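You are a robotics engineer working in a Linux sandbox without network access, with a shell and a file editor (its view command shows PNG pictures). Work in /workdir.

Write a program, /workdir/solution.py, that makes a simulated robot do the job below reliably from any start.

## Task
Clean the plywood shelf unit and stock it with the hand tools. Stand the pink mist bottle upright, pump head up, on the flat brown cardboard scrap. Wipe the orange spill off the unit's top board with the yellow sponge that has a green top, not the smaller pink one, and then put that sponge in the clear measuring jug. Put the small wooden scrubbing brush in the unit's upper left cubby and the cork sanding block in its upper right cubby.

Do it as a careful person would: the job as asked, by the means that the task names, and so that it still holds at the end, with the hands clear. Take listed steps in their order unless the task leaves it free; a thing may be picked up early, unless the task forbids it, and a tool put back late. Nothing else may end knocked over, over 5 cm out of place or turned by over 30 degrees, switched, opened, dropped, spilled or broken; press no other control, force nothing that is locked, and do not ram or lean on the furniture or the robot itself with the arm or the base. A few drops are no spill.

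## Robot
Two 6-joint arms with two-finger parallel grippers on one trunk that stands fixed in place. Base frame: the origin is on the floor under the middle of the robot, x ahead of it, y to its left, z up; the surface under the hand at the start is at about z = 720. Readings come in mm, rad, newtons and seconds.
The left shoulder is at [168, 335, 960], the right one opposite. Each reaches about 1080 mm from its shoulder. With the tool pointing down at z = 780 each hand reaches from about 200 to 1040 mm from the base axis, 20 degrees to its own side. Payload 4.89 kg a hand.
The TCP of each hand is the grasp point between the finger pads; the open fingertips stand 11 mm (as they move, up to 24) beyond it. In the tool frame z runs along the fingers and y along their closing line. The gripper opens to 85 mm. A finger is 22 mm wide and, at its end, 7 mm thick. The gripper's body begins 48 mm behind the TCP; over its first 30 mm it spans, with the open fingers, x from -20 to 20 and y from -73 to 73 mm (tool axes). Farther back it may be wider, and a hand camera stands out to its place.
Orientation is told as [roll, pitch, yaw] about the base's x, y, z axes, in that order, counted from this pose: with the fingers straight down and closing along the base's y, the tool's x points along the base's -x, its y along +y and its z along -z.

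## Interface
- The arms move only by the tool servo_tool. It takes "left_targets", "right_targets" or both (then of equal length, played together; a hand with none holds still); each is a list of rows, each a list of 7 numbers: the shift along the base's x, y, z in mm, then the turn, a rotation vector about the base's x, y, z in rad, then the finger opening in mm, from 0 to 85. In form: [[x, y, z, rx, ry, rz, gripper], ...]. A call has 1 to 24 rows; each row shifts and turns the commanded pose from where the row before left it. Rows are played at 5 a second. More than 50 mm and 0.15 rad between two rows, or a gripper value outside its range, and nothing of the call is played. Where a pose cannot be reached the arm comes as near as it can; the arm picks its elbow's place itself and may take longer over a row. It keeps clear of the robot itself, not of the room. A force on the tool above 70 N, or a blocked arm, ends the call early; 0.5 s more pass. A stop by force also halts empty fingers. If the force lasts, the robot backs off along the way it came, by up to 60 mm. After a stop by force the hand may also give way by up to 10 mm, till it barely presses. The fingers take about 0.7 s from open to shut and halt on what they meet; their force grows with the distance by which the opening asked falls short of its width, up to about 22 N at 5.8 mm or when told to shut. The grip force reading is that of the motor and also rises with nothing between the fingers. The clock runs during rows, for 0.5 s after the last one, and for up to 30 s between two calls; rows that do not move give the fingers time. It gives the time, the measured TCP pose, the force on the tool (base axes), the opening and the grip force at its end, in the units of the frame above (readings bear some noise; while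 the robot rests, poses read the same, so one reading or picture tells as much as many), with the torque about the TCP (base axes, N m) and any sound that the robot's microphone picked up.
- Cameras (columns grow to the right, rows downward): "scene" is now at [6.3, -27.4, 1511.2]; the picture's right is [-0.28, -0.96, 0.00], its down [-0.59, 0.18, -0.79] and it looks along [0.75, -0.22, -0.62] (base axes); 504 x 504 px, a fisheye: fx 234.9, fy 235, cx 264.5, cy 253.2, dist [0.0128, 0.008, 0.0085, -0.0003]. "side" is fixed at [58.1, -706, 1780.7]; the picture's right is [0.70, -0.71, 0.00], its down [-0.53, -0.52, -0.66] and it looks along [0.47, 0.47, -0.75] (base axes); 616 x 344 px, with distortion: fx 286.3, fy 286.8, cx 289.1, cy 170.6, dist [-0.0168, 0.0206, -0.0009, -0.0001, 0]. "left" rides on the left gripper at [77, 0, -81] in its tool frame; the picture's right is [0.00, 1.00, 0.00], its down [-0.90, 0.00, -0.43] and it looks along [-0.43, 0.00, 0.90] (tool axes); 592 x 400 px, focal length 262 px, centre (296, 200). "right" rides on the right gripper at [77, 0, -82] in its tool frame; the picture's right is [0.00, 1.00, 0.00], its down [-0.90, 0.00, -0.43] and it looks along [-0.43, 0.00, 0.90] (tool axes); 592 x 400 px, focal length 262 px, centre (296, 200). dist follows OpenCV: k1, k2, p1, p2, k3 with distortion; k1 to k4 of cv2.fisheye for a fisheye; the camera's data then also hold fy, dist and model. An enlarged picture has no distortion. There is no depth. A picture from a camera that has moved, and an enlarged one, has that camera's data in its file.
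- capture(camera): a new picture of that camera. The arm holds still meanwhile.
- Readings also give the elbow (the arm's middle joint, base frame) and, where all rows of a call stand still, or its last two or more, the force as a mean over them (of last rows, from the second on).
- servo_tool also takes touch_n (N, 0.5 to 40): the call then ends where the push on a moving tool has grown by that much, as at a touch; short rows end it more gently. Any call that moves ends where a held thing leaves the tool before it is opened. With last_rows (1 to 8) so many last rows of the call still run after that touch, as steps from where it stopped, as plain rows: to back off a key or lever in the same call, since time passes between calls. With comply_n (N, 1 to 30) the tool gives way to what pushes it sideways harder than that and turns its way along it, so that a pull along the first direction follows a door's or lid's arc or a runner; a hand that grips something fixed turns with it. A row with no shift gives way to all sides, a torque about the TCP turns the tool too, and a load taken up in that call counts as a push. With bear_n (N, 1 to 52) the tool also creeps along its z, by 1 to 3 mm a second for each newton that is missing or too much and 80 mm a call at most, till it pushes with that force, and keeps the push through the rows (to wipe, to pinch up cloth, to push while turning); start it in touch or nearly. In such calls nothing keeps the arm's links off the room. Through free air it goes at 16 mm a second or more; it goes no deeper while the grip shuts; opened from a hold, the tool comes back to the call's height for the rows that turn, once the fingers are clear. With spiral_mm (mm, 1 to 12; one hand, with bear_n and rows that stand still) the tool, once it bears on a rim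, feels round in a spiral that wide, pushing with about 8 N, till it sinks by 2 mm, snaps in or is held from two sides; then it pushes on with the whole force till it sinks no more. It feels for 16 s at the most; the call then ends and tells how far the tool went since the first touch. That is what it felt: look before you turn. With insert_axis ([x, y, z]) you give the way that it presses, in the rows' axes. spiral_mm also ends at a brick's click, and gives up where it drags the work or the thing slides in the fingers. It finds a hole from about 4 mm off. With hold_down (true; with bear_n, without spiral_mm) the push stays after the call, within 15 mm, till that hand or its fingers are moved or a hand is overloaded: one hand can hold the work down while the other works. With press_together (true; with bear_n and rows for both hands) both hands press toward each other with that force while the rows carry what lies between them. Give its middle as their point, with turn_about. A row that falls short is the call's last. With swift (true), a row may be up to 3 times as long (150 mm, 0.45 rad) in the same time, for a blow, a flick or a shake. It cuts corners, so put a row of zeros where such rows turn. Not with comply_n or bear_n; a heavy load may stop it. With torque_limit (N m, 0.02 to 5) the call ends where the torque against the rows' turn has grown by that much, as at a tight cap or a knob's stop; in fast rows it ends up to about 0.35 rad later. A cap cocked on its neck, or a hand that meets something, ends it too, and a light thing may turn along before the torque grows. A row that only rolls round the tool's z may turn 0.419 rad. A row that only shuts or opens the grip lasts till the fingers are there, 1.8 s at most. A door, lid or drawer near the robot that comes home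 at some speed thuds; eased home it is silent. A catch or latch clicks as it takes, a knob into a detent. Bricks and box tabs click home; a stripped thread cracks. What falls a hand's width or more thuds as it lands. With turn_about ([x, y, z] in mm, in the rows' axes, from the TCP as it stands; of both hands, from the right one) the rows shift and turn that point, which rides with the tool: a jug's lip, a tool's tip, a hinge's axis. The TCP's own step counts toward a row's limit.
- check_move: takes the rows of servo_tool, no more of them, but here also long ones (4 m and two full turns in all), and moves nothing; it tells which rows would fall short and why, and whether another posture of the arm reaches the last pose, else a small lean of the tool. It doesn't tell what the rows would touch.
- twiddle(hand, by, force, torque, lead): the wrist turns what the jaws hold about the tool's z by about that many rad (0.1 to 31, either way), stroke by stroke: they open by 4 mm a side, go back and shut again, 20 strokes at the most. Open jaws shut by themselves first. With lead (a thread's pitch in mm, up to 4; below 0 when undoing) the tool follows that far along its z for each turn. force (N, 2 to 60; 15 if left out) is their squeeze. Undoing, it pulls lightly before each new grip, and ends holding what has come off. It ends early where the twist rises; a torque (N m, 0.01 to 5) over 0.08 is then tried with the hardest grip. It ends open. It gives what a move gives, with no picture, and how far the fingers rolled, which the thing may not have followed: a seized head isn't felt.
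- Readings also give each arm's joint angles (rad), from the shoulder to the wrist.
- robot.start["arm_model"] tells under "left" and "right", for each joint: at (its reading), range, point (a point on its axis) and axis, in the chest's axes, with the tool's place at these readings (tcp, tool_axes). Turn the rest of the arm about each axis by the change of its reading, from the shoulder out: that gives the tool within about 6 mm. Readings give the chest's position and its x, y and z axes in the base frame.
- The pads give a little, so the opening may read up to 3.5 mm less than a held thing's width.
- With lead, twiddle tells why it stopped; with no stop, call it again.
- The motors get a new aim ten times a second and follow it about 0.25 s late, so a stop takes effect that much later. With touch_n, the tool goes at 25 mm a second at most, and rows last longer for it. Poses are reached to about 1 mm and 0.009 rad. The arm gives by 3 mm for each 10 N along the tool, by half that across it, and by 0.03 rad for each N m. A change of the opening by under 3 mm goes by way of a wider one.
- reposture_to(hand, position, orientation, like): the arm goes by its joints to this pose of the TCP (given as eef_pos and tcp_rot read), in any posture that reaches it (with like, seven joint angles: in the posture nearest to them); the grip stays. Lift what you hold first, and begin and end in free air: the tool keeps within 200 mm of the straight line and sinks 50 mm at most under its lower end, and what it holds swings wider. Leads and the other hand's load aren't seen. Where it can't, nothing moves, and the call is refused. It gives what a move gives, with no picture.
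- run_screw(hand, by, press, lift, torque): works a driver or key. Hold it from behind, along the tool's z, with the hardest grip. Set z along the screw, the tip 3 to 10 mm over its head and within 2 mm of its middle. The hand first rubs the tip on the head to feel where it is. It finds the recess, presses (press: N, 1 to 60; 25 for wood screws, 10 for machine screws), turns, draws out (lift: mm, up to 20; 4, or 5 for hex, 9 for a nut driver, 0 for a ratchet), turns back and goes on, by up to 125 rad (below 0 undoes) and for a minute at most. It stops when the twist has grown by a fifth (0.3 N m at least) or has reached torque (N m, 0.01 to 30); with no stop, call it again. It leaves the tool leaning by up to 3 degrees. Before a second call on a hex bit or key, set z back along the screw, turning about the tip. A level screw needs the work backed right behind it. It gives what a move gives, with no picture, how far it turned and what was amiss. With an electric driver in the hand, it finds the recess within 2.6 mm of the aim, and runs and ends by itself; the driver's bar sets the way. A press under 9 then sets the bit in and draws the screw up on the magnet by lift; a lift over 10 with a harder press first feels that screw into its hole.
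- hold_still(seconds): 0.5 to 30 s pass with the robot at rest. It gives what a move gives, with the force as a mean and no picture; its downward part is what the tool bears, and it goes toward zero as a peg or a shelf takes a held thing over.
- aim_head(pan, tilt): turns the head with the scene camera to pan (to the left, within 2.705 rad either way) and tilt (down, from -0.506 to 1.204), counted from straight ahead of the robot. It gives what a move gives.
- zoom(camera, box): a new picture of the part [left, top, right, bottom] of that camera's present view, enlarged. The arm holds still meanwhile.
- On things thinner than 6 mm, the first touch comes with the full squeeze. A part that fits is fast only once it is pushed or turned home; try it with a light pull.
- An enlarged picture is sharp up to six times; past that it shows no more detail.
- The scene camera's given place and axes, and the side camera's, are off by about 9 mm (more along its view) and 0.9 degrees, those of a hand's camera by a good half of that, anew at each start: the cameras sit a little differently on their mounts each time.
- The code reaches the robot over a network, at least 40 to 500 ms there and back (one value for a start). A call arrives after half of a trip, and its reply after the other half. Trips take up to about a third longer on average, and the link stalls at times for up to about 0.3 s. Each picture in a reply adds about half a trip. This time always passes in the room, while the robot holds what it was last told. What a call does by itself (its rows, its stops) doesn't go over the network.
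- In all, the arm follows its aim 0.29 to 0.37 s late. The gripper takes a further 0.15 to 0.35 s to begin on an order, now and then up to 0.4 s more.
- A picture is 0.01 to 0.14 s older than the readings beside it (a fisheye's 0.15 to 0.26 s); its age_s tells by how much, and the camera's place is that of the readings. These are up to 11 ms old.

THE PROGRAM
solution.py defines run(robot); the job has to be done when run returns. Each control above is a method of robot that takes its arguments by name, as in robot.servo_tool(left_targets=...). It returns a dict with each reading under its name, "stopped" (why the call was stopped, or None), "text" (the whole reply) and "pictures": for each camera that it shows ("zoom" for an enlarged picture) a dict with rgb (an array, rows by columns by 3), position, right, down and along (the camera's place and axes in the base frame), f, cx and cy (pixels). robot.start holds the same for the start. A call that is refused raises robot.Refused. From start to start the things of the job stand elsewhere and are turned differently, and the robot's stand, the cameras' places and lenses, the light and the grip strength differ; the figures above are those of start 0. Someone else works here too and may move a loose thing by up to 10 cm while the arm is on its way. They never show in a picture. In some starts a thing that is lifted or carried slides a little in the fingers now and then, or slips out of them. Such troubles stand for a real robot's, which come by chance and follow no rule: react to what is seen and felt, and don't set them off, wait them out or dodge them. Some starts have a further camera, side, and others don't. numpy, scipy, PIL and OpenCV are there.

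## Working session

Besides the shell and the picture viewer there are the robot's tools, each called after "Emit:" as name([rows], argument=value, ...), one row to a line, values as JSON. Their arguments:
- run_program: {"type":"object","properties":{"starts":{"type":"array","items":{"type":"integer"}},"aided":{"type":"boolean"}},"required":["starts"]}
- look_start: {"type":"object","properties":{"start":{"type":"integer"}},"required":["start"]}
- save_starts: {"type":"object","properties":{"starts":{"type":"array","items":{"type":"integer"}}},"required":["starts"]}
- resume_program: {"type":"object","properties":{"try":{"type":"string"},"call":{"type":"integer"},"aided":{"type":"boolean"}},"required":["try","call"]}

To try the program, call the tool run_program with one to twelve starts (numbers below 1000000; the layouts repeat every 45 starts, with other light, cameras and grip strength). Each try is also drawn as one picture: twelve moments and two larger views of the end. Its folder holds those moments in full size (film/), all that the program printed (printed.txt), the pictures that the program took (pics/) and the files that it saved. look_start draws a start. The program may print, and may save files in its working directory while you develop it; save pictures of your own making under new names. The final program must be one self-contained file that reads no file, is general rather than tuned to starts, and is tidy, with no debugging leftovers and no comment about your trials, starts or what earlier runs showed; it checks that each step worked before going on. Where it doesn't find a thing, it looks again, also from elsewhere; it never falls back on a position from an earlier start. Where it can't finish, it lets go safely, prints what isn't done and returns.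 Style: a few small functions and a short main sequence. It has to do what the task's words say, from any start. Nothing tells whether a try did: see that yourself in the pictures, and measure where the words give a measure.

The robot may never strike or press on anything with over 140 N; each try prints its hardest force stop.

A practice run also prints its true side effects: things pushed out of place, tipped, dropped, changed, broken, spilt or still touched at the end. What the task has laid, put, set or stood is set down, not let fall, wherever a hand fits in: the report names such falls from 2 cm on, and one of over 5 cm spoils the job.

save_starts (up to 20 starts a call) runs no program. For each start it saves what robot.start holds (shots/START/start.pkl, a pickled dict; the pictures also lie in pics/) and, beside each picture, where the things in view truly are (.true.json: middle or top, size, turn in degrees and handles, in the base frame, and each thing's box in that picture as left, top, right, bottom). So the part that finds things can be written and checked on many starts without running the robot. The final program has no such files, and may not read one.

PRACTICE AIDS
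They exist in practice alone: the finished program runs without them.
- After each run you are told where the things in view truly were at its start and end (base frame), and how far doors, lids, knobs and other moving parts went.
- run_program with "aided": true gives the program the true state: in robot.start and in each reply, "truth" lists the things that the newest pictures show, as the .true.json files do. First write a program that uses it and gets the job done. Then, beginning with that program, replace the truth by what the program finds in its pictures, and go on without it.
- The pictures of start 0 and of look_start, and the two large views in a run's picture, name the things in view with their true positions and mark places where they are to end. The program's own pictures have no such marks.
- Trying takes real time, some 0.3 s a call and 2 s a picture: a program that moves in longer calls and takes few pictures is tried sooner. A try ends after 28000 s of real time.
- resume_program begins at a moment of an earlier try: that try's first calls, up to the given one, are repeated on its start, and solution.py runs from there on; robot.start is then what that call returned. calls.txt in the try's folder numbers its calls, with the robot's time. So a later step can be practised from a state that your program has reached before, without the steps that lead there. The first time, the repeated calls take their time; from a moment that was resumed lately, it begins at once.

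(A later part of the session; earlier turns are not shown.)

```bash
cd /workdir && cat parts/00_head.py parts/10_view.py parts/20_unit.py
```

```text
"""Clean the plywood shelf unit and stock it with the hand tools.

Lengths are in mm, angles in rad, places in the robot's base frame unless a frame is named.
"""
from collections import namedtuple
from contextlib import suppress
from copy import copy
from functools import lru_cache, partial
from itertools import islice, product

import cv2
import numpy as np
from scipy.optimize import least_squares, minimize
from scipy.spatial.transform import Rotation

X, Y, Z = np.eye(3)
TABLE = 720.0


class Trouble(Exception):
    """A step could not be done."""


# ---------------------------------------------------------------- geometry

def turn(vector):
    return cv2.Rodrigues(np.asarray(vector, float))[0]


def turn_vector(axes):
    return Rotation.from_matrix(axes).as_rotvec()


def level(heading):
    return np.array([np.cos(heading), np.sin(heading), 0.0])


def bearing(vector):
    return np.arctan2(vector[1], vector[0])


def wrapped(angle, period=2 * np.pi):
    return (angle + period / 2) % period - period / 2


def grid(*values):
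    """All combinations of the given values, one to a row."""
    return np.stack(np.meshgrid(*values, indexing="ij"), -1).reshape(-1, len(values)).astype(float)


class Pose(namedtuple("Pose", "at axes")):
    """A frame: its origin, and its axes as columns."""

    @classmethod
    def flat(cls, x, y, z, heading):
        return cls(np.array([x, y, z], float), turn(Z * heading))

    @property
    def heading(self):
        return bearing(self.axes[:, 0])

    def place(self, points):
        return np.asarray(points, float) @ self.axes.T + self.at

    def local(self, points):
        return (np.asarray(points, float) - self.at) @ self.axes

    def moved(self, shift):
        return Pose(self.at + shift, self.axes)

    def then(self, other):
        return Pose(self.place(other.at), self.axes @ other.axes)

    def inverse(self):
        return Pose(-self.at @ self.axes, self.axes.T)
# ---------------------------------------------------------------- pictures

# A pixel's tones: how pale it is, how much more red than green, and how much more green than blue.
# They are taken on a logarithmic scale, stretched toward white, where cameras wash colours out.
TONES = np.float32([[1 / 3, 1, 0], [1 / 3, -1, 1], [1 / 3, 0, -1]])


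class View:
    """A picture with its camera. `mount` is the camera's shift and turn from where it is said to be."""

    def __init__(self, picture, mount):
        self.picture, self.mount = picture, mount
        self.rgb = picture["rgb"].astype(np.float32)
        self.grey = self.rgb.mean(2)
        smooth = blurred(self.rgb, 0.8)
        self.tones = np.log((smooth + 12) / (340 - smooth)) @ TONES
        axes = np.column_stack([picture[k] for k in ("right", "down", "along")])
        self.given = Pose(np.array(picture["position"], float), axes)

    @property
    def pose(self):
        return self.given.then(Pose(self.mount[:3], turn(self.mount[3:])))

    def project(self, points):
        x, y, z = np.moveaxis(self.pose.local(points), -1, 0)
        lens = self.picture
        if lens.get("model") == "fisheye":
            off = np.hypot(x, y) + 1e-9
            angle = np.arctan2(off, z)
            scale = angle * np.polyval([*lens["dist"][::-1], 1], angle ** 2) / off
        else:
            scale = 1 / np.maximum(z, 1e-3)
        return np.stack([lens["cx"] - 0.5 + lens["f"] * x * scale,
                         lens["cy"] - 0.5 + lens.get("fy", lens["f"]) * y * scale], -1)

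    def hide(self, balls):
        """Blank the tones of the pixels that these balls cover."""
        depths = self.pose.local(balls[:, :3])[:, 2]
        for pixel, depth, radius in zip(self.project(balls[:, :3]), depths, balls[:, 3]):
            if depth > 30:
                size = int(self.picture["f"] * (radius + 4) / depth)
                cv2.circle(self.tones, (int(pixel[0]), int(pixel[1])), size, (np.nan,) * 3, -1)

    def without(self, shapes):
        """A copy in which the tones are blanked within the outline of each set of points."""
        view = copy(self)
        view.tones = self.tones.copy()
        for points in shapes:
            if self.pose.local(points)[:, 2].min() > 30:
                cv2.fillConvexPoly(view.tones, cv2.convexHull(self.project(points).astype(np.int32)), (np.nan,) * 3)
        return view


def sample(image, pixels, outside=0.0):
    """The image's values at an array of pixels of any shape."""
    flat = np.clip(pixels, -9, 9999).reshape(-1, 2).astype(np.float32)
    padded = np.pad(flat, ((0, 1024 - len(flat) % 1024), (0, 0))).reshape(-1, 1024, 2)
    values = cv2.remap(image, padded, None, cv2.INTER_LINEAR, borderValue=(outside,) * 4)
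    return values.reshape(-1, *image.shape[2:])[:len(flat)].reshape(pixels.shape[:-1] + image.shape[2:])


def blurred(image, sigma):
    return cv2.GaussianBlur(image, (0, 0), sigma)
# ---------------------------------------------------------------- the shelf unit
# Its frame lies under the middle of its front: x into the unit, y to the left, z as in the base frame.

INNER, OUTER, DEPTH, DIVIDER = 194.0, 212.0, 285.0, (-13.5, 4.5)
SHELF, CEILING, BOARD, CROWN = 949.0, 1110.0, 1117.0, 1182.0
CUBBIES = {"left": (DIVIDER[1], INNER), "right": (-INNER, DIVIDER[0])}
# What the hand keeps clear of. Surfaces that things lie on count as lower than they are, so that it may come near.
SUNK = 7.0
UNIT_BOXES = [
    ((0, -OUTER, TABLE), (DEPTH, OUTER, SHELF - SUNK)),
    ((0, INNER, TABLE), (DEPTH, OUTER, CROWN)),
    ((0, -OUTER, TABLE), (DEPTH, -INNER, CROWN)),
    ((DEPTH - 8, -OUTER, TABLE), (DEPTH, OUTER, CROWN)),
    ((0, DIVIDER[0], SHELF), (DEPTH, DIVIDER[1], CEILING)),
    ((0, -INNER, CEILING), (DEPTH, INNER, BOARD - SUNK)),
    ((0, INNER - 18, CEILING - 23), (DEPTH, INNER, CEILING)),
    ((0, -INNER, CEILING - 23), (DEPTH, 18 - INNER, CEILING)),
    ((-25, -INNER, TABLE), (0, 40, TABLE + 70)),
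]
# Edges of the pale plywood against something darker: the two ends, and the way to the pale side.
UNIT_EDGES = [
    ((0, OUTER, 760), (0, OUTER, 1168), -Y), ((0, INNER, 990), (0, INNER, 1080), Y),
    ((0, INNER, 1128), (0, INNER, 1168), Y), ((0, 38, 760), (0, 38, 920), Y),
    ((0, DIVIDER[0], 957), (0, DIVIDER[0], 1102), Y), ((0, DIVIDER[1], 957), (0, DIVIDER[1], 1102), -Y),
    ((0, 12, SHELF), (0, 115, SHELF), -Z), ((0, -186, SHELF), (0, -21, SHELF), -Z),
    ((0, -186, 929), (0, 29, 929), Z), ((0, 25, BOARD), (0, 140, BOARD), -Z),
    ((0, 12, CEILING), (0, 168, CEILING), Z), ((0, -168, CEILING), (0, -21, CEILING), Z),
    ((0, 40, TABLE), (0, 204, TABLE), Z), ((281, -170, 1174), (281, 170, 1174), -Z),
    ((15, OUTER, 1175), (270, OUTER, 1175), -Y), ((15, -OUTER, CROWN), (270, -OUTER, CROWN), Y),
]


def unit_pattern():
    """Points in and around the unit, and how pale each should look."""
    parts = [(grid([0], [70, 120, 170], [770, 830, 890]), 1.0),
             (grid([0], [203], np.linspace(780, 1160, 6)), 1.0),
             (grid([0], np.linspace(-170, 170, 7), [939]), 1.0),
             (grid([0], [-4.5], [990, 1030, 1070]), 1.0),
             (grid([60, 200], [-130, 0, 130], [BOARD]), 0.5),
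             (grid([60, 140], [-100, 70], [SHELF]), 0.5),
             (grid([0], [-100, -30], [900]), 0.2),
             (grid([0], [-245, 245], np.linspace(760, 1100, 5)), 0.0),
             (grid([-60], np.linspace(-180, 180, 5), [TABLE]), 0.0),
             (grid([DEPTH], [-130, 0, 130], [CROWN + 35]), 0.0)]
    return np.vstack([p for p, _ in parts]), np.concatenate([[v] * len(p) for p, v in parts])


def match_unit(view):
    """The place of the unit that best explains the pale wood in a wide picture, and how well."""
    points, pale = unit_pattern()
    pale = (pale - pale.mean()) / np.linalg.norm(pale - pale.mean())
    wood = np.sqrt(view.grey) * np.clip(1.5 + 15 * (view.rgb[..., 0] - view.rgb[..., 2]) / (view.grey + 9), 0, 1)

    def best(places, sigma):
        cos, sin = np.cos(places[:, 2:]), np.sin(places[:, 2:])
        x = places[:, :1] + cos * points[:, 0] - sin * points[:, 1]
        y = places[:, 1:2] + sin * points[:, 0] + cos * points[:, 1]
        seen = sample(blurred(wood, sigma), view.project(np.stack([x, y, 0 * x + points[:, 2]], -1)))
        seen -= seen.mean(1, keepdims=True)
        fit = seen @ pale / (np.linalg.norm(seen, axis=1) + 3)
        return places[fit.argmax()], fit.max()

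    far, way, skew = grid(np.arange(600, 1400, 25), np.arange(-1.5, 1.5, 0.025), np.arange(-0.8, 0.81, 0.16)).T
    place, fit = best(np.column_stack([far * np.cos(way), far * np.sin(way), way + skew]), 2.5)
    for step, sigma in ((8, 1.2), (3, 0.7)):
        steps = np.arange(-5, 6) * step
        place, fit = best(place + grid(steps, steps, steps / 200), sigma)
    return place, fit


def edge_marks(view, unit, reach):
    """The unit's edges in a view, sought within `reach` mm: model points, their pixels, and the edges' normals."""
    points, along, pale = [], [], []
    for a, b, side in UNIT_EDGES:
        if a[0] == 0 or view.pose.at[2] > CROWN + 60:
            count = int(np.linalg.norm(np.subtract(b, a)) / 10)
            points += list(np.linspace(a, b, count))
            along += [np.subtract(b, a) / count / 10] * count
            pale += [side] * count
    points = np.array(points)
    pixels, ahead, aside = (view.project(unit.place(points + shift)) for shift in (0, along, pale))
    ahead, aside = ahead - pixels, aside - pixels
    normals = ahead[:, ::-1] * [1, -1] / (np.linalg.norm(ahead, axis=1, keepdims=True) + 1e-9)
    normals *= np.sign(np.sum(normals * aside, 1, keepdims=True))
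    per_mm = view.picture["f"] / np.linalg.norm(unit.place(points) - view.pose.at, axis=1)
    shifts = np.maximum(reach * per_mm, 2.0)[:, None] * np.linspace(-1, 1, 41)
    rays = pixels[:, None] + shifts[..., None] * normals[:, None]
    grey = blurred(view.grey, 0.7)
    rise = sample(grey, rays + 0.7 * normals[:, None], np.nan) - sample(grey, rays - 0.7 * normals[:, None], np.nan)
    peak = np.nan_to_num(rise).argmax(1)
    good = np.isfinite(rise).all(1) & (peak % 40 > 0) & (np.nan_to_num(rise).max(1) > 10)
    return points[good], rays[np.arange(len(peak)), peak][good], normals[good]


def fit_unit(views, place, mounts):
    """Fit the unit's place and the cameras' mounts (changed in place) to the unit's edges in all views."""
    spread = np.array([6, 6, 6, 0.012, 0.012, 0.012])

    def misses(values):
        for mount, value in zip(mounts, values[3:].reshape(-1, 6)):
            mount[:] = value * spread
        unit = Pose.flat(values[0], values[1], 0, values[2] / 200)
        return np.concatenate([np.sum((view.project(unit.place(points)) - pixels) * normals, 1)
                               for view, (points, pixels, normals) in zip(views, marks)] + [values[3:] * 0.8])

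    values = np.concatenate([place * [1, 1, 200], *[mount / spread for mount in mounts]])
    for reach, slack in ((16, 3), (9, 1.5), (5, 1), (3, 0.7)):
        marks = [edge_marks(view, Pose.flat(values[0], values[1], 0, values[2] / 200), reach) for view in views]
        values = least_squares(misses, values, loss="soft_l1", f_scale=slack, max_nfev=15).x
    agreeing = np.abs(misses(values)[:-6 * len(mounts)][-len(marks[-1][0]):]) < 1.5
    return values[:3] / [1, 1, 200], int(agreeing.sum())
```

```bash
cd /workdir && cat parts/30_things.py parts/35_finding.py
```

```text
# ---------------------------------------------------------------- the loose things
# A thing's frame lies in its middle, x along it. The bottle's x points to its foot, the jug's to its handle.

SIZES = {"bottle": (101, 35, 35), "block": (110, 62, 30), "brush": (95, 36, 34), "sponge": (94, 65, 32),
         "cardboard": (110, 70, 4), "jug": (120, 120, 145)}
SOFT = {"sponge": 22}  # how far the fingers close on things that give
PARTS = {name: [((0, 0, 0), size)] for name, size in SIZES.items()}
PARTS["bottle"] += [((-71, 0, 0), (41, 24, 24))]
PARTS["jug"] = [((14, 0, 0), (173, 30, 145)), ((0, 0, 0), (120, 85, 145)), ((0, 0, 0), (85, 120, 145))]
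FLAT, ON_END, ON_SIDE = np.eye(3), turn(Y * np.pi / 2), turn(X * np.pi / 2)
ATTITUDES = {"bottle": (FLAT, ON_END), "sponge": (FLAT, ON_END, ON_SIDE), "block": (FLAT, ON_SIDE, ON_END)}


def slab(length, width, corner, heights):
    """Points around a rectangle with round corners, at each of the heights."""
    angles = (np.arange(24) + 0.5) * np.pi / 12
    ways = np.column_stack([np.cos(angles), np.sin(angles)])
    rim = np.sign(ways) * [length / 2 - corner, width / 2 - corner] + ways * corner
    return np.vstack([np.column_stack([rim, np.full(24, z)]) for z in heights])


# The shape of what shows in a thing's colour; of the brush that's its wooden back.
SHAPES = {"bottle": slab(35, 35, 4, [-49.5, 49.5]) @ ON_END.T, "block": slab(110, 62, 3, [-14.5, 14.5]),
          "brush": slab(94, 35, 11, [-2, 16]), "sponge": slab(94, 65, 7, [-15.5, 15.5]),
          "cardboard": slab(110, 70, 0.5, [-2, 2]),
          "jug": np.vstack([slab(120, 120, 60, [72.5]), slab(96, 96, 48, [-70])])}
# How the tones of each stuff differ from those of what lies around it.
STUFFS = {"nothing": (0, 0, 0), "pink": (0.3, 0.1, -0.27), "tan": (1.2, 0.2, 0.36), "green": (0.9, -0.59, 0.28),
          "yellow": (1.3, -0.02, 0.85), "brown": (0.6, -0.01, 0.15), "haze": (0.75, -0.11, -0.09),
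          "sunlit tan": (2.3, 0.05, 0.22)}
MADE_OF = {"bottle": ["pink"], "block": ["tan", "sunlit tan"], "brush": ["tan", "sunlit tan"],
           "sponge": ["green", "yellow"], "cardboard": ["brown"], "jug": ["haze"]}
LOOKALIKES = {"block", "brush", "cardboard"}


def stands(pose):
    return abs(pose.axes[2, 0]) > 0.7


def height_of(name, axes):
    return np.abs(axes[2]) @ SIZES[name]


def level_under(name, pose):
    """The height of what a thing at this pose rests on."""
    return min((TABLE, SHELF, BOARD), key=lambda z: abs(pose.at[2] - height_of(name, pose.axes) / 2 - z))


def faces(name, pose):
    """The poses in which a thing fills the same space."""
    count = {"bottle": 4 if stands(pose) else 1, "jug": 1}.get(name, 2)
    return [Pose(pose.at, turn(Z * 2 * np.pi * k / count) @ pose.axes) for k in range(count)]


def apart(a, b):
    """How far the ends of a thing are from each other in two poses."""
    return np.linalg.norm(a.at - b.at) + 45 * np.linalg.norm(turn_vector(b.axes @ a.axes.T))
# ---------------------------------------------------------------- finding things in a picture

def tinted(view, name):
    """The picture as one weighted sum of its tones, which is about 1 higher on the thing than around it."""
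    spread = np.array([0.35, 0.07, 0.07])
    return view.tones @ np.float32(np.linalg.pinv([STUFFS[stuff] / spread for stuff in MADE_OF[name]]).sum(1) / spread)


def resembles(name, steps):
    """Whether steps in tone are more like those of the thing's stuff than like any other."""
    misfits = np.linalg.norm((steps[..., None, :] - np.array(list(STUFFS.values()))) / [0.7, 0.06, 0.075], axis=-1)
    return np.isin(list(STUFFS), MADE_OF[name] + ["sunlit tan"] * (name in LOOKALIKES))[misfits.argmin(-1)]


def outline(view, shape, pose):
    """Points of a shape spread evenly along its outline in a view, their pixels, and the outward normals there."""
    pixels = view.project(pose.place(shape))
    ring = cv2.convexHull(pixels.astype(np.float32), returnPoints=False)[:, 0]
    ring = np.append(ring, ring[0])
    sides = np.diff(pixels[ring], axis=0)
    run = np.append(0, np.cumsum(np.linalg.norm(sides, axis=1)))
    marks = (np.arange(60) + 0.5) / 60 * run[-1]
    points = np.column_stack([np.interp(marks, run, column) for column in shape[ring].T])
    normals = sides[np.searchsorted(run, marks) - 1][:, ::-1] * [1, -1]
    return points, view.project(pose.place(points)), normals / (np.linalg.norm(normals, axis=1, keepdims=True) + 1e-9)


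def steps_across(image, pixels, normals):
    return sample(image, pixels - 2.2 * normals, np.nan) - sample(image, pixels + 2.2 * normals, np.nan)


def fit_outline(view, image, shape, pose, reaches, trust=0.0):
    """Shift and turn a shape on its level till its outline lies on the image's edges; `trust` holds it back."""
    def shifted(values):
        return Pose(pose.at + [values[0], values[1], 0], turn(Z * values[2] / 45) @ pose.axes)

    per_mm, slides = view.picture["f"] / np.linalg.norm(pose.at - view.pose.at), np.linspace(-1, 1, 33)
    moved = np.zeros(3)
    for reach in reaches:
        points, pixels, normals = outline(view, shape, pose)
        shifts = slides * max(reach * per_mm, 2.5)
        steps = np.nan_to_num(steps_across(image, pixels[:, None] + shifts[:, None] * normals[:, None], normals[:, None]))
        peaks = (steps >= np.roll(steps, 1, 1)) & (steps >= np.roll(steps, -1, 1)) & (np.abs(slides) < 1)
        merits = peaks * (np.minimum(steps, 0.7) - 0.15 * np.abs(slides))
        misses, merit = shifts[merits.argmax(1)], np.maximum(merits.max(1), 0)
        slopes = np.column_stack([np.sum((view.project(shifted(unit).place(points)) - pixels) * normals, 1)
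                                  for unit in np.eye(3)])
        values = np.zeros(3)
        for slack in (1, 0.5, 0.25, 0.25):
            weighted = slopes.T * merit / (1 + ((misses - slopes @ values) / (slack * shifts[-1])) ** 2)
            values = np.linalg.solve(weighted @ slopes + (0.05 * per_mm ** 2 + trust) * np.eye(3),
                                     weighted @ misses - trust * moved)
        pose, moved = shifted(values), moved + values
    return pose


def agreement(view, image, name, pose):
    """How well a thing's outline and stuff show in a view, from 0 to 1; what is out of sight counts against it."""
    _, pixels, normals = outline(view, SHAPES[name], pose)
    steps, around = steps_across(image, pixels, normals), sample(view.tones, pixels + 4 * normals, np.nan)
    seen = np.isfinite(steps + around[:, 0])
    if seen.mean() < 0.4 or view.pose.local(pose.at)[2] < 60:
        return 0.0
    inside = sample(view.tones, pixels.mean(0) + np.multiply.outer([0.3, 0.55, 0.8], pixels[seen] - pixels.mean(0)), np.nan)
    filled = resembles(name, inside - np.median(around[seen], axis=0)).mean()
    return np.clip(steps[seen] / 0.5, 0, 1).mean() * min(1, filled / 0.6) * min(1, seen.mean() + 0.1)


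def likely_places(view, name, attitude, spots):
    """Of the spots, those over which the view shows a patch of about the thing's size and stuff."""
    places = spots + Z * height_of(name, attitude) / 2
    places = places[np.isfinite(sample(view.tones, view.project(places), np.nan)[:, 0])]
    if not len(places):
        return
    ring = np.array([level(angle) for angle in np.arange(12) * np.pi / 6])
    spans = np.sort(np.abs(attitude[:2]) @ SIZES[name])
    inner, outer = (sample(view.tones, view.project(places[:, None] + ring * radius), np.nan)
                    for radius in (0.3 * spans[0], 0.6 * spans[1] + 15))
    around = np.nan_to_num(np.ma.median(np.ma.masked_invalid(outer), axis=1).filled(0))[:, None]
    contrast = resembles(name, inner - around).mean(1) - 0.5 * resembles(name, outer - around).mean(1)
    for _ in range(8):
        if contrast.max() > 0.4:
            near = np.linalg.norm(places - places[contrast.argmax()], axis=1) < 45
            yield places[near & (contrast > 0.8 * contrast.max())].mean(0)
            contrast[near] = 0
```

```bash
cd /workdir && cat parts/40_arm.py parts/50_cell.py
```

```text
# ---------------------------------------------------------------- the arms

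UPPER_ARM, FOREARM, WRIST_ASIDE, WRIST_AHEAD, TOOL = 425.0, 392.0, 134.0, 100.0, 242.0
FINGERS_DOWN = np.diag([-1.0, 1.0, -1.0])
CAMERA, GAZE = np.array([77.0, 0.0, -81.0]), np.array([-0.26, 0.0, 0.966])
GAZES_PAST = [np.array([-0.1, y, 0.83]) for y in (0.55, -0.55)]  # the camera's lines of sight beside a held thing
REST = np.array([-0.1, -0.22, 0.8, 0.58, np.pi / 2, 0.0])
TRUNK = [(Pose.flat(0, 0, 1200, 0), np.array([55, 55, 400])), (Pose.flat(0, 0, 755, 0), np.array([160, 560, 45]))]


def tool_axes(heading, lean, camera_over=True):
    """Fingers that lean from straight down toward a heading and close on a level line."""
    return turn(Z * heading) @ turn(-Y * lean) @ turn(Z * np.pi * camera_over) @ FINGERS_DOWN


def fingertip(opening):
    """How far the fingertips stand beyond the TCP."""
    return np.sqrt(57.5 ** 2 - (opening / 2 - 5.7) ** 2) - 33


@lru_cache
def hand_balls(opening):
    """Balls (x, y, z, radius) that fill the gripper and its camera, in the tool frame."""
    half, tip = opening / 2, fingertip(opening)
    knuckle = (half + 25.5, tip - 51)
    links = [((half + 4, tip - 4), (half + 4, tip - 32), 7.5, 4), ((half + 8.5, tip - 11), (half + 9, tip - 38), 5, 5),
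             ((half + 10, tip - 40), knuckle, 7, 6.5), (knuckle, (62, -80), 7, 7),
             ((half + 7.5, tip - 44), (13, -77), 13, 6.5), ((8, -62), (48, -82), 2, 13)]
    balls = [(x, side * y, z, radius) for start, end, wide, radius in links
             for y, z in np.linspace(start, end, 5) for x in (-wide, wide) for side in (-1, 1)]
    balls += [(0, 0, z, 40) for z in (-112, -135, -160, -190)] + [(55, 0, -110, 12)]
    balls += [(x, y, z, 17) for y in (-7, 7) for x, z in ((-42, -90), (-42, -105), (81.5, -92))]
    return np.array(balls, float)


def laden(name, grip):
    """Balls that fill the hand and a thing that it holds."""
    radius = min(SIZES[name]) / 2
    spans = [np.linspace(radius - size / 2, size / 2 - radius, int(size / radius) - 1) for size in SIZES[name]]
    middles = grip.local(grid(*spans))
    return np.vstack([hand_balls(wide_for(name)), np.column_stack([middles, np.full(len(middles), radius)])])


def wide_for(name):
    return min(85, SIZES[name][1] + 18)


def gaps(balls, boxes):
    """Each ball's distance from the nearest of the boxes (pose, half size); below zero inside one."""
    middles, axes, halves = map(np.array, zip(*[(pose.at, pose.axes, half) for pose, half in boxes]))
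    beyond = np.abs((balls[:, :3] - middles[:, None]) @ axes) - halves[:, None]
    apart = np.sqrt((np.maximum(beyond, 0) ** 2).sum(-1)) + np.minimum(beyond.max(-1), 0)
    return apart.min(0) - balls[:, 3]


def ball_gap(some, others):
    apart = np.linalg.norm(some[:, None, :3] - others[:, :3], axis=-1)
    return (apart - some[:, None, 3] - others[:, 3]).min()


def placed(pose, balls):
    return np.column_stack([pose.place(balls[:, :3]), balls[:, 3]])


class Arm:
    """One arm: its kinematics, its latest readings and its plain moves."""

    def __init__(self, robot, name):
        model = robot.start["arm_model"][name]
        self.robot, self.name, self.side = robot, name, 1 if name == "right" else -1
        self.base = np.add(model["point"][0], robot.start["chest position"])
        self.limits = np.delete(model["range"], 2, 0) + [0.03, -0.03]
        self.grip, self.held, self.trail = 85.0, None, []
        self.foot = np.array([[*(self.base - Z * drop), 80] for drop in (0, 90)])
        tool, links = self.frames(REST)
        self.resting_balls = np.vstack([links, self.foot, [[*tool.place([0, 0, z]), 90] for z in (-40, -130)]])
        self.note(robot.start)

    def note(self, reply):
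        axes = Rotation.from_euler("xyz", reply[self.name + "_tcp_rot"]).as_matrix() @ FINGERS_DOWN
        self.pose = Pose(np.array(reply[self.name + "_eef_pos"]), axes)
        self.joints = np.delete(reply[self.name + "_joint angles"], 2)
        self.opening, self.force = reply[self.name + "_opening"], np.array(reply[self.name + "_ft_force"])
        self.squeeze = reply[self.name + "_grip_force"]
        return reply

    def frames(self, joints):
        """The tool's pose and the balls that fill the arm's links."""
        pan, shoulder, elbow, nod, tip, roll = joints
        ahead = level(self.side * pan)
        left = np.array([-ahead[1], ahead[0], 0.0])

        def tilted(angle):
            return np.cos(angle) * Z + np.sin(angle) * ahead

        inward, link = self.side * left, tilted(shoulder + elbow - nod + np.pi / 2)
        bend = self.base + UPPER_ARM * tilted(shoulder)
        end = bend + FOREARM * tilted(shoulder + elbow)
        wrist = end + WRIST_ASIDE * inward + WRIST_AHEAD * link
        z = inward * np.cos(tip) - tilted(shoulder + elbow - nod) * np.sin(tip)
        x = -link * np.cos(roll) - np.cross(z, link) * np.sin(self.side * roll)
        balls = np.array([(*(a + (b - a) * step / (count - 1)), radius) for a, b, count, radius in (
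            (self.base + 138 * inward, bend + 138 * inward, 5, 62), (bend, end, 7, 48), (end, end + 134 * inward, 3, 48),
            (wrist - 125 * link, wrist, 3, 45), (wrist, wrist - 20 * z, 2, 45)) for step in range(count)])
        return Pose(wrist + TOOL * z, np.column_stack([x, np.cross(z, x), z])), balls

    def solve(self, pose):
        """The joint angles for a tool pose, elbow up, or None."""
        x, _, z = pose.axes.T
        wrist = pose.at - TOOL * z - self.base
        far = np.hypot(*wrist[:2])
        if far < WRIST_ASIDE + 60:
            return None
        heading = bearing(wrist) - self.side * np.arcsin(WRIST_ASIDE / far)
        ahead, slope = level(heading), np.arctan2(-z @ level(heading), -z[2])
        link = np.cos(slope) * ahead - np.sin(slope) * Z
        out, up = (wrist - WRIST_AHEAD * link) @ ahead, wrist[2] - WRIST_AHEAD * link[2]
        cosine = (out ** 2 + up ** 2 - UPPER_ARM ** 2 - FOREARM ** 2) / (2 * UPPER_ARM * FOREARM)
        if abs(cosine) > 0.975:
            return None
        elbow = np.arccos(cosine)
        shoulder = np.arctan2(out, up) - np.arctan2(FOREARM * np.sin(elbow), UPPER_ARM + FOREARM * cosine)
        joints = np.array([self.side * heading, shoulder, elbow, shoulder + elbow - slope,
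                           np.arccos(self.side * z @ level(heading + np.pi / 2)),
                           self.side * np.arctan2(-x @ np.cross(z, link), -x @ link)])
        inside = np.all((joints > self.limits[:, 0]) & (joints < self.limits[:, 1])) and np.sin(joints[4]) > 0.3
        return joints if inside else None

    def rows(self, poses):
        return {self.name + "_targets": [[*map(float, [*(b.at - a.at), *turn_vector(b.axes @ a.axes.T)]), float(self.grip)]
                                         for a, b in zip([self.pose] + poses, poses)]}

    def play(self, poses, **options):
        """Lead the tool through the poses, a row each; tells why it stopped early, if it did."""
        while poses:
            poses = between(self.pose, poses[0], 48) + poses[1:]
            reply = self.note(self.robot.servo_tool(**self.rows(poses[:24]), **options))
            if reply["stopped"] or "out of reach" in reply["text"]:
                return reply["stopped"] or "out of reach"
            poses = poses[24:]
        return None

    def line(self, *goals, step=25, rest=1, **options):
        """Go straight from goal to goal."""
        poses = [self.pose]
        for goal in goals:
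            poses += between(poses[-1], goal, step)
        self.trail += [self.pose, *goals[:-1]]
        return self.play(poses[1:] + poses[-1:] * rest, **options)

    def poses_on(self, route, step):
        """The rows' poses along a route of joint angles, easing in and out of every call."""
        fine = np.vstack([np.linspace(a, b, 40) for a, b in zip([self.joints] + route, route)])
        poses = [self.frames(joints)[0] for joints in fine]
        run = np.cumsum([0] + [rows_needed(a, b, step) for a, b in zip(poses, poses[1:])])
        calls, left = divmod(int(run[-1]) + 1, 21)
        steps = np.concatenate([[0.3, 0.7, *[1] * max(count - 2, 0), 0.7, 0.3, 0] for count in [21] * calls + [left]])
        marks = np.interp(np.cumsum(steps) / steps.sum() * run[-1], run, np.arange(len(fine)))
        return [self.frames([np.interp(m, np.arange(len(fine)), c) for c in fine.T])[0] for m in marks]

    def can_follow(self, poses):
        some = poses[::-1][::len(poses) // 24 + 1][::-1]
        try:
            return "fall short" not in self.robot.check_move(**self.rows(some))["text"]
        except self.robot.Refused:
            return True

    def balls(self):
        """Balls that fill the hand and what it holds."""
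        return hand_balls(85) if self.held is None else laden(*self.held)

    def feels_something(self):
        return self.squeeze > 4 and self.opening > 4

        self.grip = opening
        self.play([self.pose] * 5)


def rows_needed(a, b, step):
    return max(np.linalg.norm(b.at - a.at) / step, np.linalg.norm(turn_vector(b.axes @ a.axes.T)) / (step * 0.003))


def between(a, b, step):
    """Poses on the straight way from a to b, without a."""
    count, rotation = int(rows_needed(a, b, step)) + 1, turn_vector(b.axes @ a.axes.T)
    return [Pose(a.at + (b.at - a.at) * t, turn(rotation * t) @ a.axes) for t in np.arange(1, count + 1) / count]
# ---------------------------------------------------------------- the work cell: what is known, and safe travel

CRUISE = TABLE + 150


class Cell:
    """The robot and what it has seen so far."""

    def __init__(self, robot):
        self.robot = robot
        self.arms = [Arm(robot, "left"), Arm(robot, "right")]
        self.mounts = {camera: np.zeros(6) for camera in ("scene", "left", "right")}
        self.unit, self.unit_views, self.things, self.last_places, self.spill = None, [], {}, {}, None
        self.random = np.random.default_rng(0)

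    def look(self, camera):
        view = View(self.robot.capture(camera=camera)["pictures"][camera], self.mounts[camera])
        for arm in self.arms:
            view.hide(placed(arm.pose, arm.balls() if arm.held else hand_balls(round(arm.opening))))
            view.hide(np.vstack([arm.frames(arm.joints)[1][:12], arm.foot]))
        return view

    def enlarge(self, camera, view, points):
        """An enlarged picture of that part of the camera's present view which holds the points."""
        pixels, (height, width) = view.project(points), view.grey.shape
        corners = np.clip([pixels.min(0) - 8, pixels.max(0) + 8], 0, [width - 1, height - 1])
        reply = self.robot.zoom(camera=camera, box=[int(value) for value in corners.ravel()])
        return View(reply["pictures"]["zoom"], self.mounts[camera])

    def boxes_of(self, names):
        return [(pose.then(Pose(np.array(at, float), FLAT)), np.array(size) / 2)
                for name, pose in self.things.items() if name in names for at, size in PARTS[name]]

    def obstacles(self, but=None):
        unit = [(self.unit.then(Pose(np.add(low, high) / 2, FLAT)), np.subtract(high, low) / 2) for low, high in UNIT_BOXES]
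        return unit + self.boxes_of(set(SIZES) - {but}) + TRUNK

    def lose(self, name, pose):
        """Forget where a thing is, but for the place under its last pose."""
        self.things.pop(name, None)
        x, y, z = self.unit.local(pose.at)
        self.last_places[name] = x, y, TABLE if x < 0 or abs(y) > OUTER else SHELF if z < CEILING else BOARD

    def holder(self):
        return next((arm for arm in self.arms if arm.held), None)

    def holds(self, name):
        return any(arm.held and arm.held[0] == name for arm in self.arms)

    def arms_for(self, at):
        return sorted(self.arms, key=lambda arm: np.linalg.norm(at - arm.base))

    def other(self, arm):
        return self.arms[arm is self.arms[0]]

    def clearance(self, arm, joints, balls, boxes, floor=TABLE - SUNK):
        """The least gap between the room and an arm whose tool is filled by `balls`; links keep more distance."""
        tool, links = arm.frames(joints)
        hand = placed(tool, balls)
        bulk = np.vstack([hand[hand[:, 3] > 12], links[12:]])
        if (links[-2, :3] - arm.base) @ level(arm.side * joints[0]) < 130:
            return -np.inf
        return min(gaps(hand, boxes).min(), (hand[:, 2] - hand[:, 3]).min() - floor,
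                   gaps(links, boxes).min() - 12, (links[5:, 2] - links[5:, 3]).min() - max(floor, TABLE + 45),
                   ball_gap(bulk[:-8], links[5:12]) - 28, ball_gap(bulk, np.vstack([links[:5], arm.foot])) - 32,
                   ball_gap(np.vstack([bulk, links[:12]]), self.other(arm).resting_balls) - 30)

    def room_along(self, arm, poses, balls, boxes, step=30):
        """The least clearance on the straight way through the poses; -inf if the arm can't follow it."""
        least, last = np.inf, None
        for pose in poses[:1] + [pose for a, b in zip(poses, poses[1:]) for pose in between(a, b, step)]:
            joints = arm.solve(pose)
            if joints is None or last is not None and np.abs(joints - last).max() > 0.6:
                return -np.inf
            least, last = min(least, self.clearance(arm, joints, balls, boxes)), joints
            if least < 0:
                break
        return least

    def routes(self, arm, goal):
        """Lists of joint angles that lead to the goal well clear of everything."""
        balls, boxes = arm.balls(), self.obstacles()
        ends = [(arm.frames(joints)[0].at, self.clearance(arm, joints, balls, boxes, CRUISE))
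                for joints in (arm.joints, goal)]

        def clear(joints):
            at = arm.frames(joints)[0].at
            needed = min(25, *[gap - 3 + 0.15 * np.linalg.norm(at - end) for end, gap in ends])
            return self.clearance(arm, joints, balls, boxes, CRUISE) > needed

        def free(a, b):
            count = int(np.abs((b - a) * [25, 25, 18, 10, 8, 4]).sum()) + 2
            return all(clear(a + (b - a) * t) for t in self.random.permutation(np.linspace(0, 1, count)))

        if free(arm.joints, goal):
            yield [goal]
        for spread in np.linspace(0.1, 1.0, 500):
            vias = [np.clip(joints + spread * (self.random.normal(0, 0.5, 6) - 0.5 * np.eye(6)[1]),
                            np.maximum(arm.limits[:, 0], [-2, -0.7, 0.4, 0, 0.5, -3]),
                            np.minimum(arm.limits[:, 1], [2, 1.3, 2.5, 4, 2.6, 3]))
                    for joints in ([(arm.joints + goal) / 2] if self.random.random() < 0.6 else [arm.joints, goal])]
            if all(map(clear, vias)) and all(map(free, [arm.joints] + vias, vias + [goal])):
                yield vias + [goal]

    def travel(self, arm, goal):
        """Bring an arm to a pose or to joint angles, with the other arm out of the way."""
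        other = self.other(arm)
        if np.abs(other.joints - REST).max() > 0.1 and goal is not REST:
            self.travel(other, REST)
        joints = arm.solve(goal) if isinstance(goal, Pose) else goal
        for route in islice(self.routes(arm, joints), 0 if joints is None else 6):
            poses = arm.poses_on(route, 35 if arm.held else 45)
            if arm.can_follow(poses):
                arm.trail = []
                stopped = arm.play(poses)
                if stopped or np.abs(arm.joints - joints).max() > 0.15:
                    raise Trouble(f"the {arm.name} arm didn't arrive ({stopped})")
                return
        raise Trouble(f"the {arm.name} arm has no free way")

    def vantages(self, arm, target, distances, headings, leans, camera_over=(False,)):
        """Clear poses from which the arm's camera looks at a target; the earlier values given are preferred."""
        balls, boxes = arm.balls(), self.obstacles()
        for distance, gaze, *turned in ranked(distances, GAZES_PAST if arm.held else [GAZE], headings, leans, camera_over):
            axes = tool_axes(*turned)
            pose = Pose(target - axes @ (distance * gaze + CAMERA), axes)
            joints = arm.solve(pose)
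            if joints is not None and self.clearance(arm, joints, balls, boxes, CRUISE) > 20:
                sight = np.linspace([*pose.place(CAMERA), 0], [*target, 60], 12)
                if ball_gap(sight, np.vstack([arm.frames(joints)[1][:12], arm.foot, self.other(arm).foot])) > 0:
                    yield pose


def ranked(*options):
    """All combinations of the options, those with early entries first."""
    picks = sorted(product(*[range(len(values)) for values in options]), key=sum)
    return [[values[k] for values, k in zip(options, pick)] for pick in picks]


def either_way(middle, step, count):
    return [middle] + [middle + side * step * k for k in range(1, count + 1) for side in (1, -1)]


# ---------------------------------------------------------------- getting to know the cell

def note_unit(cell, view):
    """Refine the unit's place and the cameras' mounts with one more view of it; tells whether the view agrees."""
    place = np.array([*cell.unit.at[:2], cell.unit.heading])
    place, agreeing = fit_unit(cell.unit_views + [view], place, list(cell.mounts.values()))
    if agreeing < 40:
        return False
    cell.unit_views.append(view)
    cell.unit = Pose.flat(*place[:2], 0, place[2])
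    return True


def find_unit(cell):
    """Lift both arms out of the head camera's sight and find the shelf unit with it."""
    for arm in cell.arms:
        arm.play(arm.poses_on([REST], 45))
    pan = bearing(match_unit(cell.look("scene"))[0])
    for shift in either_way(0, 0.6, 2):
        cell.robot.aim_head(pan=float(pan + shift), tilt=0.6)
        cell.robot.hold_still(seconds=0.5)
        view = cell.look("scene")
        place, fit = match_unit(view)
        cell.unit = Pose.flat(*place[:2], 0, place[2])
        corners = cell.unit.place(grid([0, DEPTH], [-OUTER, OUTER], [TABLE, CROWN]))
        if fit > 0.7 and note_unit(cell, cell.enlarge("scene", view, corners)):
            return
    raise Trouble("the shelf unit wasn't found")


def measure_unit(cell, arm):
    """Look at the unit with the hand's camera from two sides of the hand, which also tells how that camera sits."""
    target = cell.unit.place([0, 0, 990])
    facing = cell.unit.heading + 0.6 * wrapped(bearing(target - arm.base) - cell.unit.heading)
    for leans, camera_over in (((1.3, 1.15, 1.0), True), ((0.8, 0.65, 0.95, 0.5), False)):
        for pose in cell.vantages(arm, target, (400, 340, 480, 580, 700), either_way(facing, 0.22, 3), leans, [camera_over]):
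            cell.travel(arm, pose)
            note_unit(cell, cell.look(arm.name))
            break
```

```bash
cd /workdir && cat parts/60_seeing.py parts/70_plans.py
```

```text
# ---------------------------------------------------------------- looking for things

# How the hand's camera looks at each level: distances, leans, and whether the camera is over the fingers.
OUTLOOKS = {TABLE: ((520, 450, 600, 380), (0.26, 0.45, 0.1, 0.65), [False]),
            SHELF: ((260, 300, 230, 350), (1.0, 1.15, 0.85, 1.3), [True]),
            BOARD: ((260, 300, 230, 350), (0.8, 0.95, 0.65, 1.1), [True])}
# Places in the unit's frame which, looked at in turn, show all that the job's things can lie on.
LOOKOUTS = [(-330, 200, TABLE), (-330, -330, TABLE), (60, 100, SHELF), (-330, -50, TABLE), (70, 0, BOARD),
            (60, -100, SHELF), (-420, 420, TABLE), (-420, -500, TABLE), (-150, 100, TABLE), (-150, -300, TABLE)]


def spots_in_sight(cell, name, view):
    """Places where a thing can rest and the view shows it well: on the table, and where the job takes it in the unit."""
    eye = cell.unit.local(view.pose.at)
    table = grid(np.arange(-550, -50, 10), np.arange(-640, 560, 10), [TABLE])
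    table = table[(table[:, 0] < -130) | (table[:, 1] < OUTER)]
    shelves = grid(np.arange(0, 250, 10), np.arange(-170, 171, 10), [BOARD if name == "sponge" else SHELF])
    front = eye + (shelves - eye) * eye[0] / (eye[0] - shelves[:, :1] - 1e-6)
    shelves = shelves[(np.abs(front[:, 1]) < INNER) & ((front[:, 2] < CEILING) | (name == "sponge"))]
    spots = np.vstack([table, shelves] if name in GRIPS else [table])
    far = np.linalg.norm(spots - eye, axis=1)
    return cell.unit.place(spots[(far < 720) & (eye[2] - spots[:, 2] > 0.35 * far)])


def sought(cell, name, view, expected=None):
    """A thing's best score and pose in a view: as expected, else moved a little; or anywhere if it has no known place.

    Only a thing that has been lost may lie otherwise than flat.
    """
    spots, scored = spots_in_sight(cell, name, view), [(0, None)]
    attitudes = ATTITUDES.get(name, [FLAT]) if name in cell.last_places else [FLAT]
    if expected:
        image = tinted(view, name)
        pose = fit_outline(view, image, SHAPES[name], expected, (12, 6, 3), trust=0.5)
        scored.append((agreement(view, image, name, pose) + 0.2, pose))
        spots, attitudes = spots[np.linalg.norm(spots - expected.at, axis=1) < 150], [expected.axes]
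    view = view.without([pose.place(SHAPES[other]) for other, pose in cell.things.items()
                         if other != name and {name, other} <= LOOKALIKES])
    image = tinted(view, name)
    for attitude in attitudes if scored[-1][0] < 1 else []:
        for at, heading in product(likely_places(view, name, attitude, spots), np.arange(4) * np.pi / 4):
            pose = fit_outline(view, image, SHAPES[name], Pose(at, turn(Z * heading) @ attitude), (25, 16, 10, 6, 3))
            scored.append((agreement(view, image, name, pose) - 0.08 * (attitude is not attitudes[0]), pose))
    return max(scored, key=lambda entry: entry[0])


def pointed(view, name, pose):
    """The pose turned so that the jug's handle, or a lying bottle's white head, is where the view shows it."""
    image, per_mm = np.nan_to_num(tinted(view, "jug")), view.picture["f"] / np.linalg.norm(pose.at - view.pose.at)
    if name == "jug":
        image = np.clip(blurred(image, 2.2 * per_mm) - blurred(image, 7.7 * per_mm), -0.1, 0.2)
        part, count = [(72, 0, 48), (82, 0, 48), (92, 0, 42), (95, 0, 25), (95, 0, 5), (95, 0, -15)], 72
    else:
        part, count = grid([-58, -65, -72], [-5, 0, 5], [0]), 2 if name == "bottle" and not stands(pose) else 1
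    poses = [Pose(pose.at, turn(Z * 2 * np.pi * k / count) @ pose.axes) for k in range(count)]
    return max(poses, key=lambda pose: sample(image, view.project(pose.place(part))).mean())


def locate(cell, name, view, expected=None):
    """A thing's pose as a view shows it, or None."""
    score, pose = sought(cell, name, view, expected)
    if score < (0.68 if name == "jug" else 0.76):
        return None
    return pose if expected and apart(expected, pose) < 15 else pointed(view, name, pose)


def shift_of(name, before, now):
    return min(apart(before, face) for face in faces(name, now)) if name in GRIPS else np.linalg.norm(now.at - before.at)


def observe(cell, view, but=None):
    """Note the things that a view shows for the first time, or elsewhere than they were; the clearest one first."""
    names = [name for name in SIZES if name != but and not cell.holds(name)]
    for name in sorted(names, key=lambda name: -sought(cell, name, view, cell.things.get(name))[0]):
        known = cell.things.get(name)
        found = locate(cell, name, view, known)
        if found and (known is None or shift_of(name, known, found) > 15):
            cell.things[name] = found


def look_again(cell, name, view):
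    """Note a thing's pose from a view of where it's thought to be, and tell how far it's from there."""
    expected = cell.things[name]
    cell.lose(name, expected)
    found = locate(cell, name, view, expected)
    observe(cell, view, but=name)
    if found is None:
        return np.inf
    cell.things[name] = found
    return shift_of(name, expected, found)


def views_of(cell, target):
    """Views of a place in the unit's frame from a hand's camera, each from another side."""
    at, (distances, leans, camera_over) = cell.unit.place(target), OUTLOOKS[target[2]]
    for side, arm in product((0, 0.5, -0.5), [cell.holder()] if cell.holder() else cell.arms_for(at)):
        pose = next(cell.vantages(arm, at, distances, either_way(cell.unit.heading + side, 0.35, 4), leans, camera_over), None)
        if pose:
            cell.travel(arm, pose)
            yield cell.look(arm.name)


def search(cell, *names):
    """Look from place after place till these things are found; first where they were last."""
    lost = [cell.last_places[name] for name in names if name in cell.last_places and name not in cell.things]
    views = (view for target in lost + LOOKOUTS for view in islice(views_of(cell, target), 1 + (target in lost)))
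    while missing := [name for name in names if name not in cell.things]:
        view = next(views, None)
        if view is None:
            raise Trouble(f"the {' and the '.join(missing)} wasn't found")
        observe(cell, view)


def inspect(cell, name):
    """A thing's pose from a fresh look at it."""
    known = cell.things[name]
    for view in islice(views_of(cell, (*cell.unit.local(known.at)[:2], level_under(name, known))), 2):
        cell.things[name] = known
        if look_again(cell, name, view) < np.inf:
            break
    search(cell, name)
    return cell.things[name]


def spill_in(cell, view, low, high):
    """The orange points of the top board between two corners (unit frame); None if the view doesn't show that part."""
    points = grid(np.arange(12, 270, 3), np.arange(-177, 178, 3), [BOARD])
    tones = sample(view.tones, view.project(cell.unit.place(points)), np.nan)
    inside = np.all((points[:, :2] >= low) & (points[:, :2] <= high), axis=1)
    if np.isfinite(tones[inside]).mean() < 0.9:
        return None
    _, redder, yellower = np.nan_to_num(tones - np.nanmedian(tones, axis=0)).T
    orange = blurred(np.minimum(yellower, 1.6 * redder).reshape(-1, 119), 1.2).ravel()
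    return points[inside & (orange > 0.13), :2]


def green_in_jug(cell, view):
    """Whether the view shows the sponge's green or yellow low in the jug, through its mouth or its wall."""
    jug = cell.things["jug"]
    tones = sample(view.tones, view.project(jug.place(grid(*[np.arange(-32, 33, 4)] * 2, np.arange(-64, 21, 6)))), np.nan)
    around = np.nanmedian(sample(view.tones, view.project(jug.place(slab(220, 220, 110, [-72]))), np.nan), axis=0)
    _, redder, yellower = (tones - around).T
    return np.mean(yellower - redder > 0.3) > 0.15
# ---------------------------------------------------------------- planning grips and ways
# A grip is the tool's pose in the thing's frame. A way is a list of the thing's poses, from free air to its place.

def backed(pose, by):
    return pose.moved(-by * pose.axes[:, 2])


def grips_on(name, offsets, leans, camera_over=(False,)):
    """Grips across a lying thing, `offset` short of its middle, with the fingertips just over what it lies on."""
    fingers = hand_balls(SOFT.get(name, SIZES[name][1]))
    fingers = fingers[fingers[:, 2] > 0]
    grips = []
    for offset, lean, over in ranked(offsets, leans, camera_over):
        axes = tool_axes(0, lean, over)
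        height = 3.5 - (fingers[:, :3] @ axes[2] - fingers[:, 3]).min()
        grips.append(Pose(np.array([-offset, 0, height - SIZES[name][2] / 2]), axes))
    return grips


GRIPS = {"bottle": grips_on("bottle", [21], [1.05, 0.87], [False, True]), "brush": grips_on("brush", [24], [0.87]),
         "sponge": grips_on("sponge", [22], [0.85, 0.95, 1.1], [True]), "block": grips_on("block", [26], [0.85])}


def way_in(name, pose, grip):
    """The tool's poses from free air to its grip on a thing."""
    grasp = pose.then(grip)
    balls = placed(backed(grasp, 150), laden(name, grip))
    rise = max(40, CRUISE + 20 - (balls[:, 2] - balls[:, 3]).min())
    return [backed(grasp, 150).moved(Z * rise), backed(grasp, 65).moved(Z * 40), grasp]


def best(options, room, enough, least):
    """The first option with enough room, else the roomiest that has the least room needed, else None."""
    choice = None
    for option in options:
        gap = room(option)
        if gap >= enough:
            return option
        if gap > least:
            choice, least = option, gap
    return choice


def room_to_grasp(cell, name, arm, grip, face):
    return cell.room_along(arm, way_in(name, face, grip), hand_balls(wide_for(name)), cell.obstacles(but=name))


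def grasp_for(cell, name, pose, holds, least, enough=9):
    """Of the holds (arm, grip), one with room to take the thing at this pose: the arm, the grip and the thing's face."""
    options = ((*hold, face) for hold in holds for face in faces(name, pose))
    return best(options, lambda option: room_to_grasp(cell, name, *option), enough, least)


def way_for(cell, name, arm, grip, ways):
    """Of the ways, one with room for the arm to carry the thing along it."""
    def room(way):
        return cell.room_along(arm, [pose.then(grip) for pose in way], laden(name, grip), cell.obstacles(but=name))

    return best(ways, room, 8, 3)


def headings_from(arm, at):
    return either_way(bearing(at - arm.base), 0.52, 6)


def ways_down(name, at, attitude, headings, short=0):
    """Ways that set a thing down on a spot from above; they begin `short` of it, from where the hand can see it."""
    rest = at + Z * height_of(name, attitude) / 2
    return [[Pose(rest + shift, turn(Z * heading) @ attitude)
             for shift in (Z * (CRUISE - TABLE + 25) + short * level(heading), Z * 60, Z * 20)] for heading in headings]


def ways_onto_cardboard(cell, arm):
    at = cell.things["cardboard"].at + Z * SIZES["cardboard"][2] / 2
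    return ways_down("bottle", at, ON_END, np.add(headings_from(arm, at), np.pi), 110)


def ways_into_cubby(cell, name, side):
    rest = np.array([SIZES[name][0] / 2 + 16, np.mean(CUBBIES[side]), SHELF + SIZES[name][2] / 2])
    return [[cell.unit.then(Pose.flat(*(rest + Y * aside - back * level(yaw) + Z * up), yaw))
             for back, up in ((190, 40), (90, 20 + high), (30, 5 + high), (0, high))]
            for high in (18, 12, 7) for yaw, aside in ranked(either_way(0, 0.17, 3), either_way(0, 8, 1))]


def ways_over_spill(cell, arm):
    """Strokes across the spill, there and back in lanes that overlap."""
    low, high = cell.spill.min(0), cell.spill.max(0)
    lanes = np.linspace(low[0] + 5, high[0] - 15, int((high[0] - low[0]) / 30) + 1)
    ends = np.clip([low[1] - 45, high[1] + 45], 85 - INNER, INNER - 85)[::arm.side]
    points = [(lane, end, BOARD + 30) for lane in lanes for end in (*ends, ends[0])]
    points.insert(0, np.add(points[0], (-60, 0, 70)))
    return [[cell.unit.then(Pose.flat(*(point + 20 * level(yaw) - X * short), yaw)) for point in points]
            for short in (0, 10, 20) for yaw in either_way(0, 0.22, 4)]


def ways_over_jug(cell, arm):
    """Ways that bring the sponge, hanging by one end, to just over the jug's mouth, from where the hand can see it."""
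    mouth = cell.things["jug"].at + Z * SIZES["jug"][2] / 2
    return [[Pose(mouth + shift, turn(Z * heading) @ turn(Y * 1.2))
             for shift in (Z * 150 + 150 * level(heading + side), Z * 70)]
            for heading in np.add(headings_from(arm, mouth), np.pi) for side in (1.33 * arm.side, -1.33 * arm.side)]


def ways_aside(cell, name, holds):
    """Ways that set a thing on a bare spot before the unit, where one of the holds has room to take it."""
    spots = grid([-330, -260, -400, -190, -460], either_way(0, 70, 4), [TABLE])
    spots = cell.unit.place(spots[np.argsort(np.hypot(spots[:, 0] + 300, spots[:, 1]))])
    for spot in spots[gaps(np.column_stack([spots, np.full(len(spots), 65)]), cell.obstacles(but=name)) > 15]:
        for attitude in [FLAT] + [ON_END] * (name == "bottle"):
            for way in ways_down(name, spot, attitude, headings_from(holds[0][0], spot)[:5]):
                if grasp_for(cell, name, way[-1].moved(-Z * 20), holds[:3], least=9):
                    yield from zip(*[faces(name, pose) for pose in way])
```

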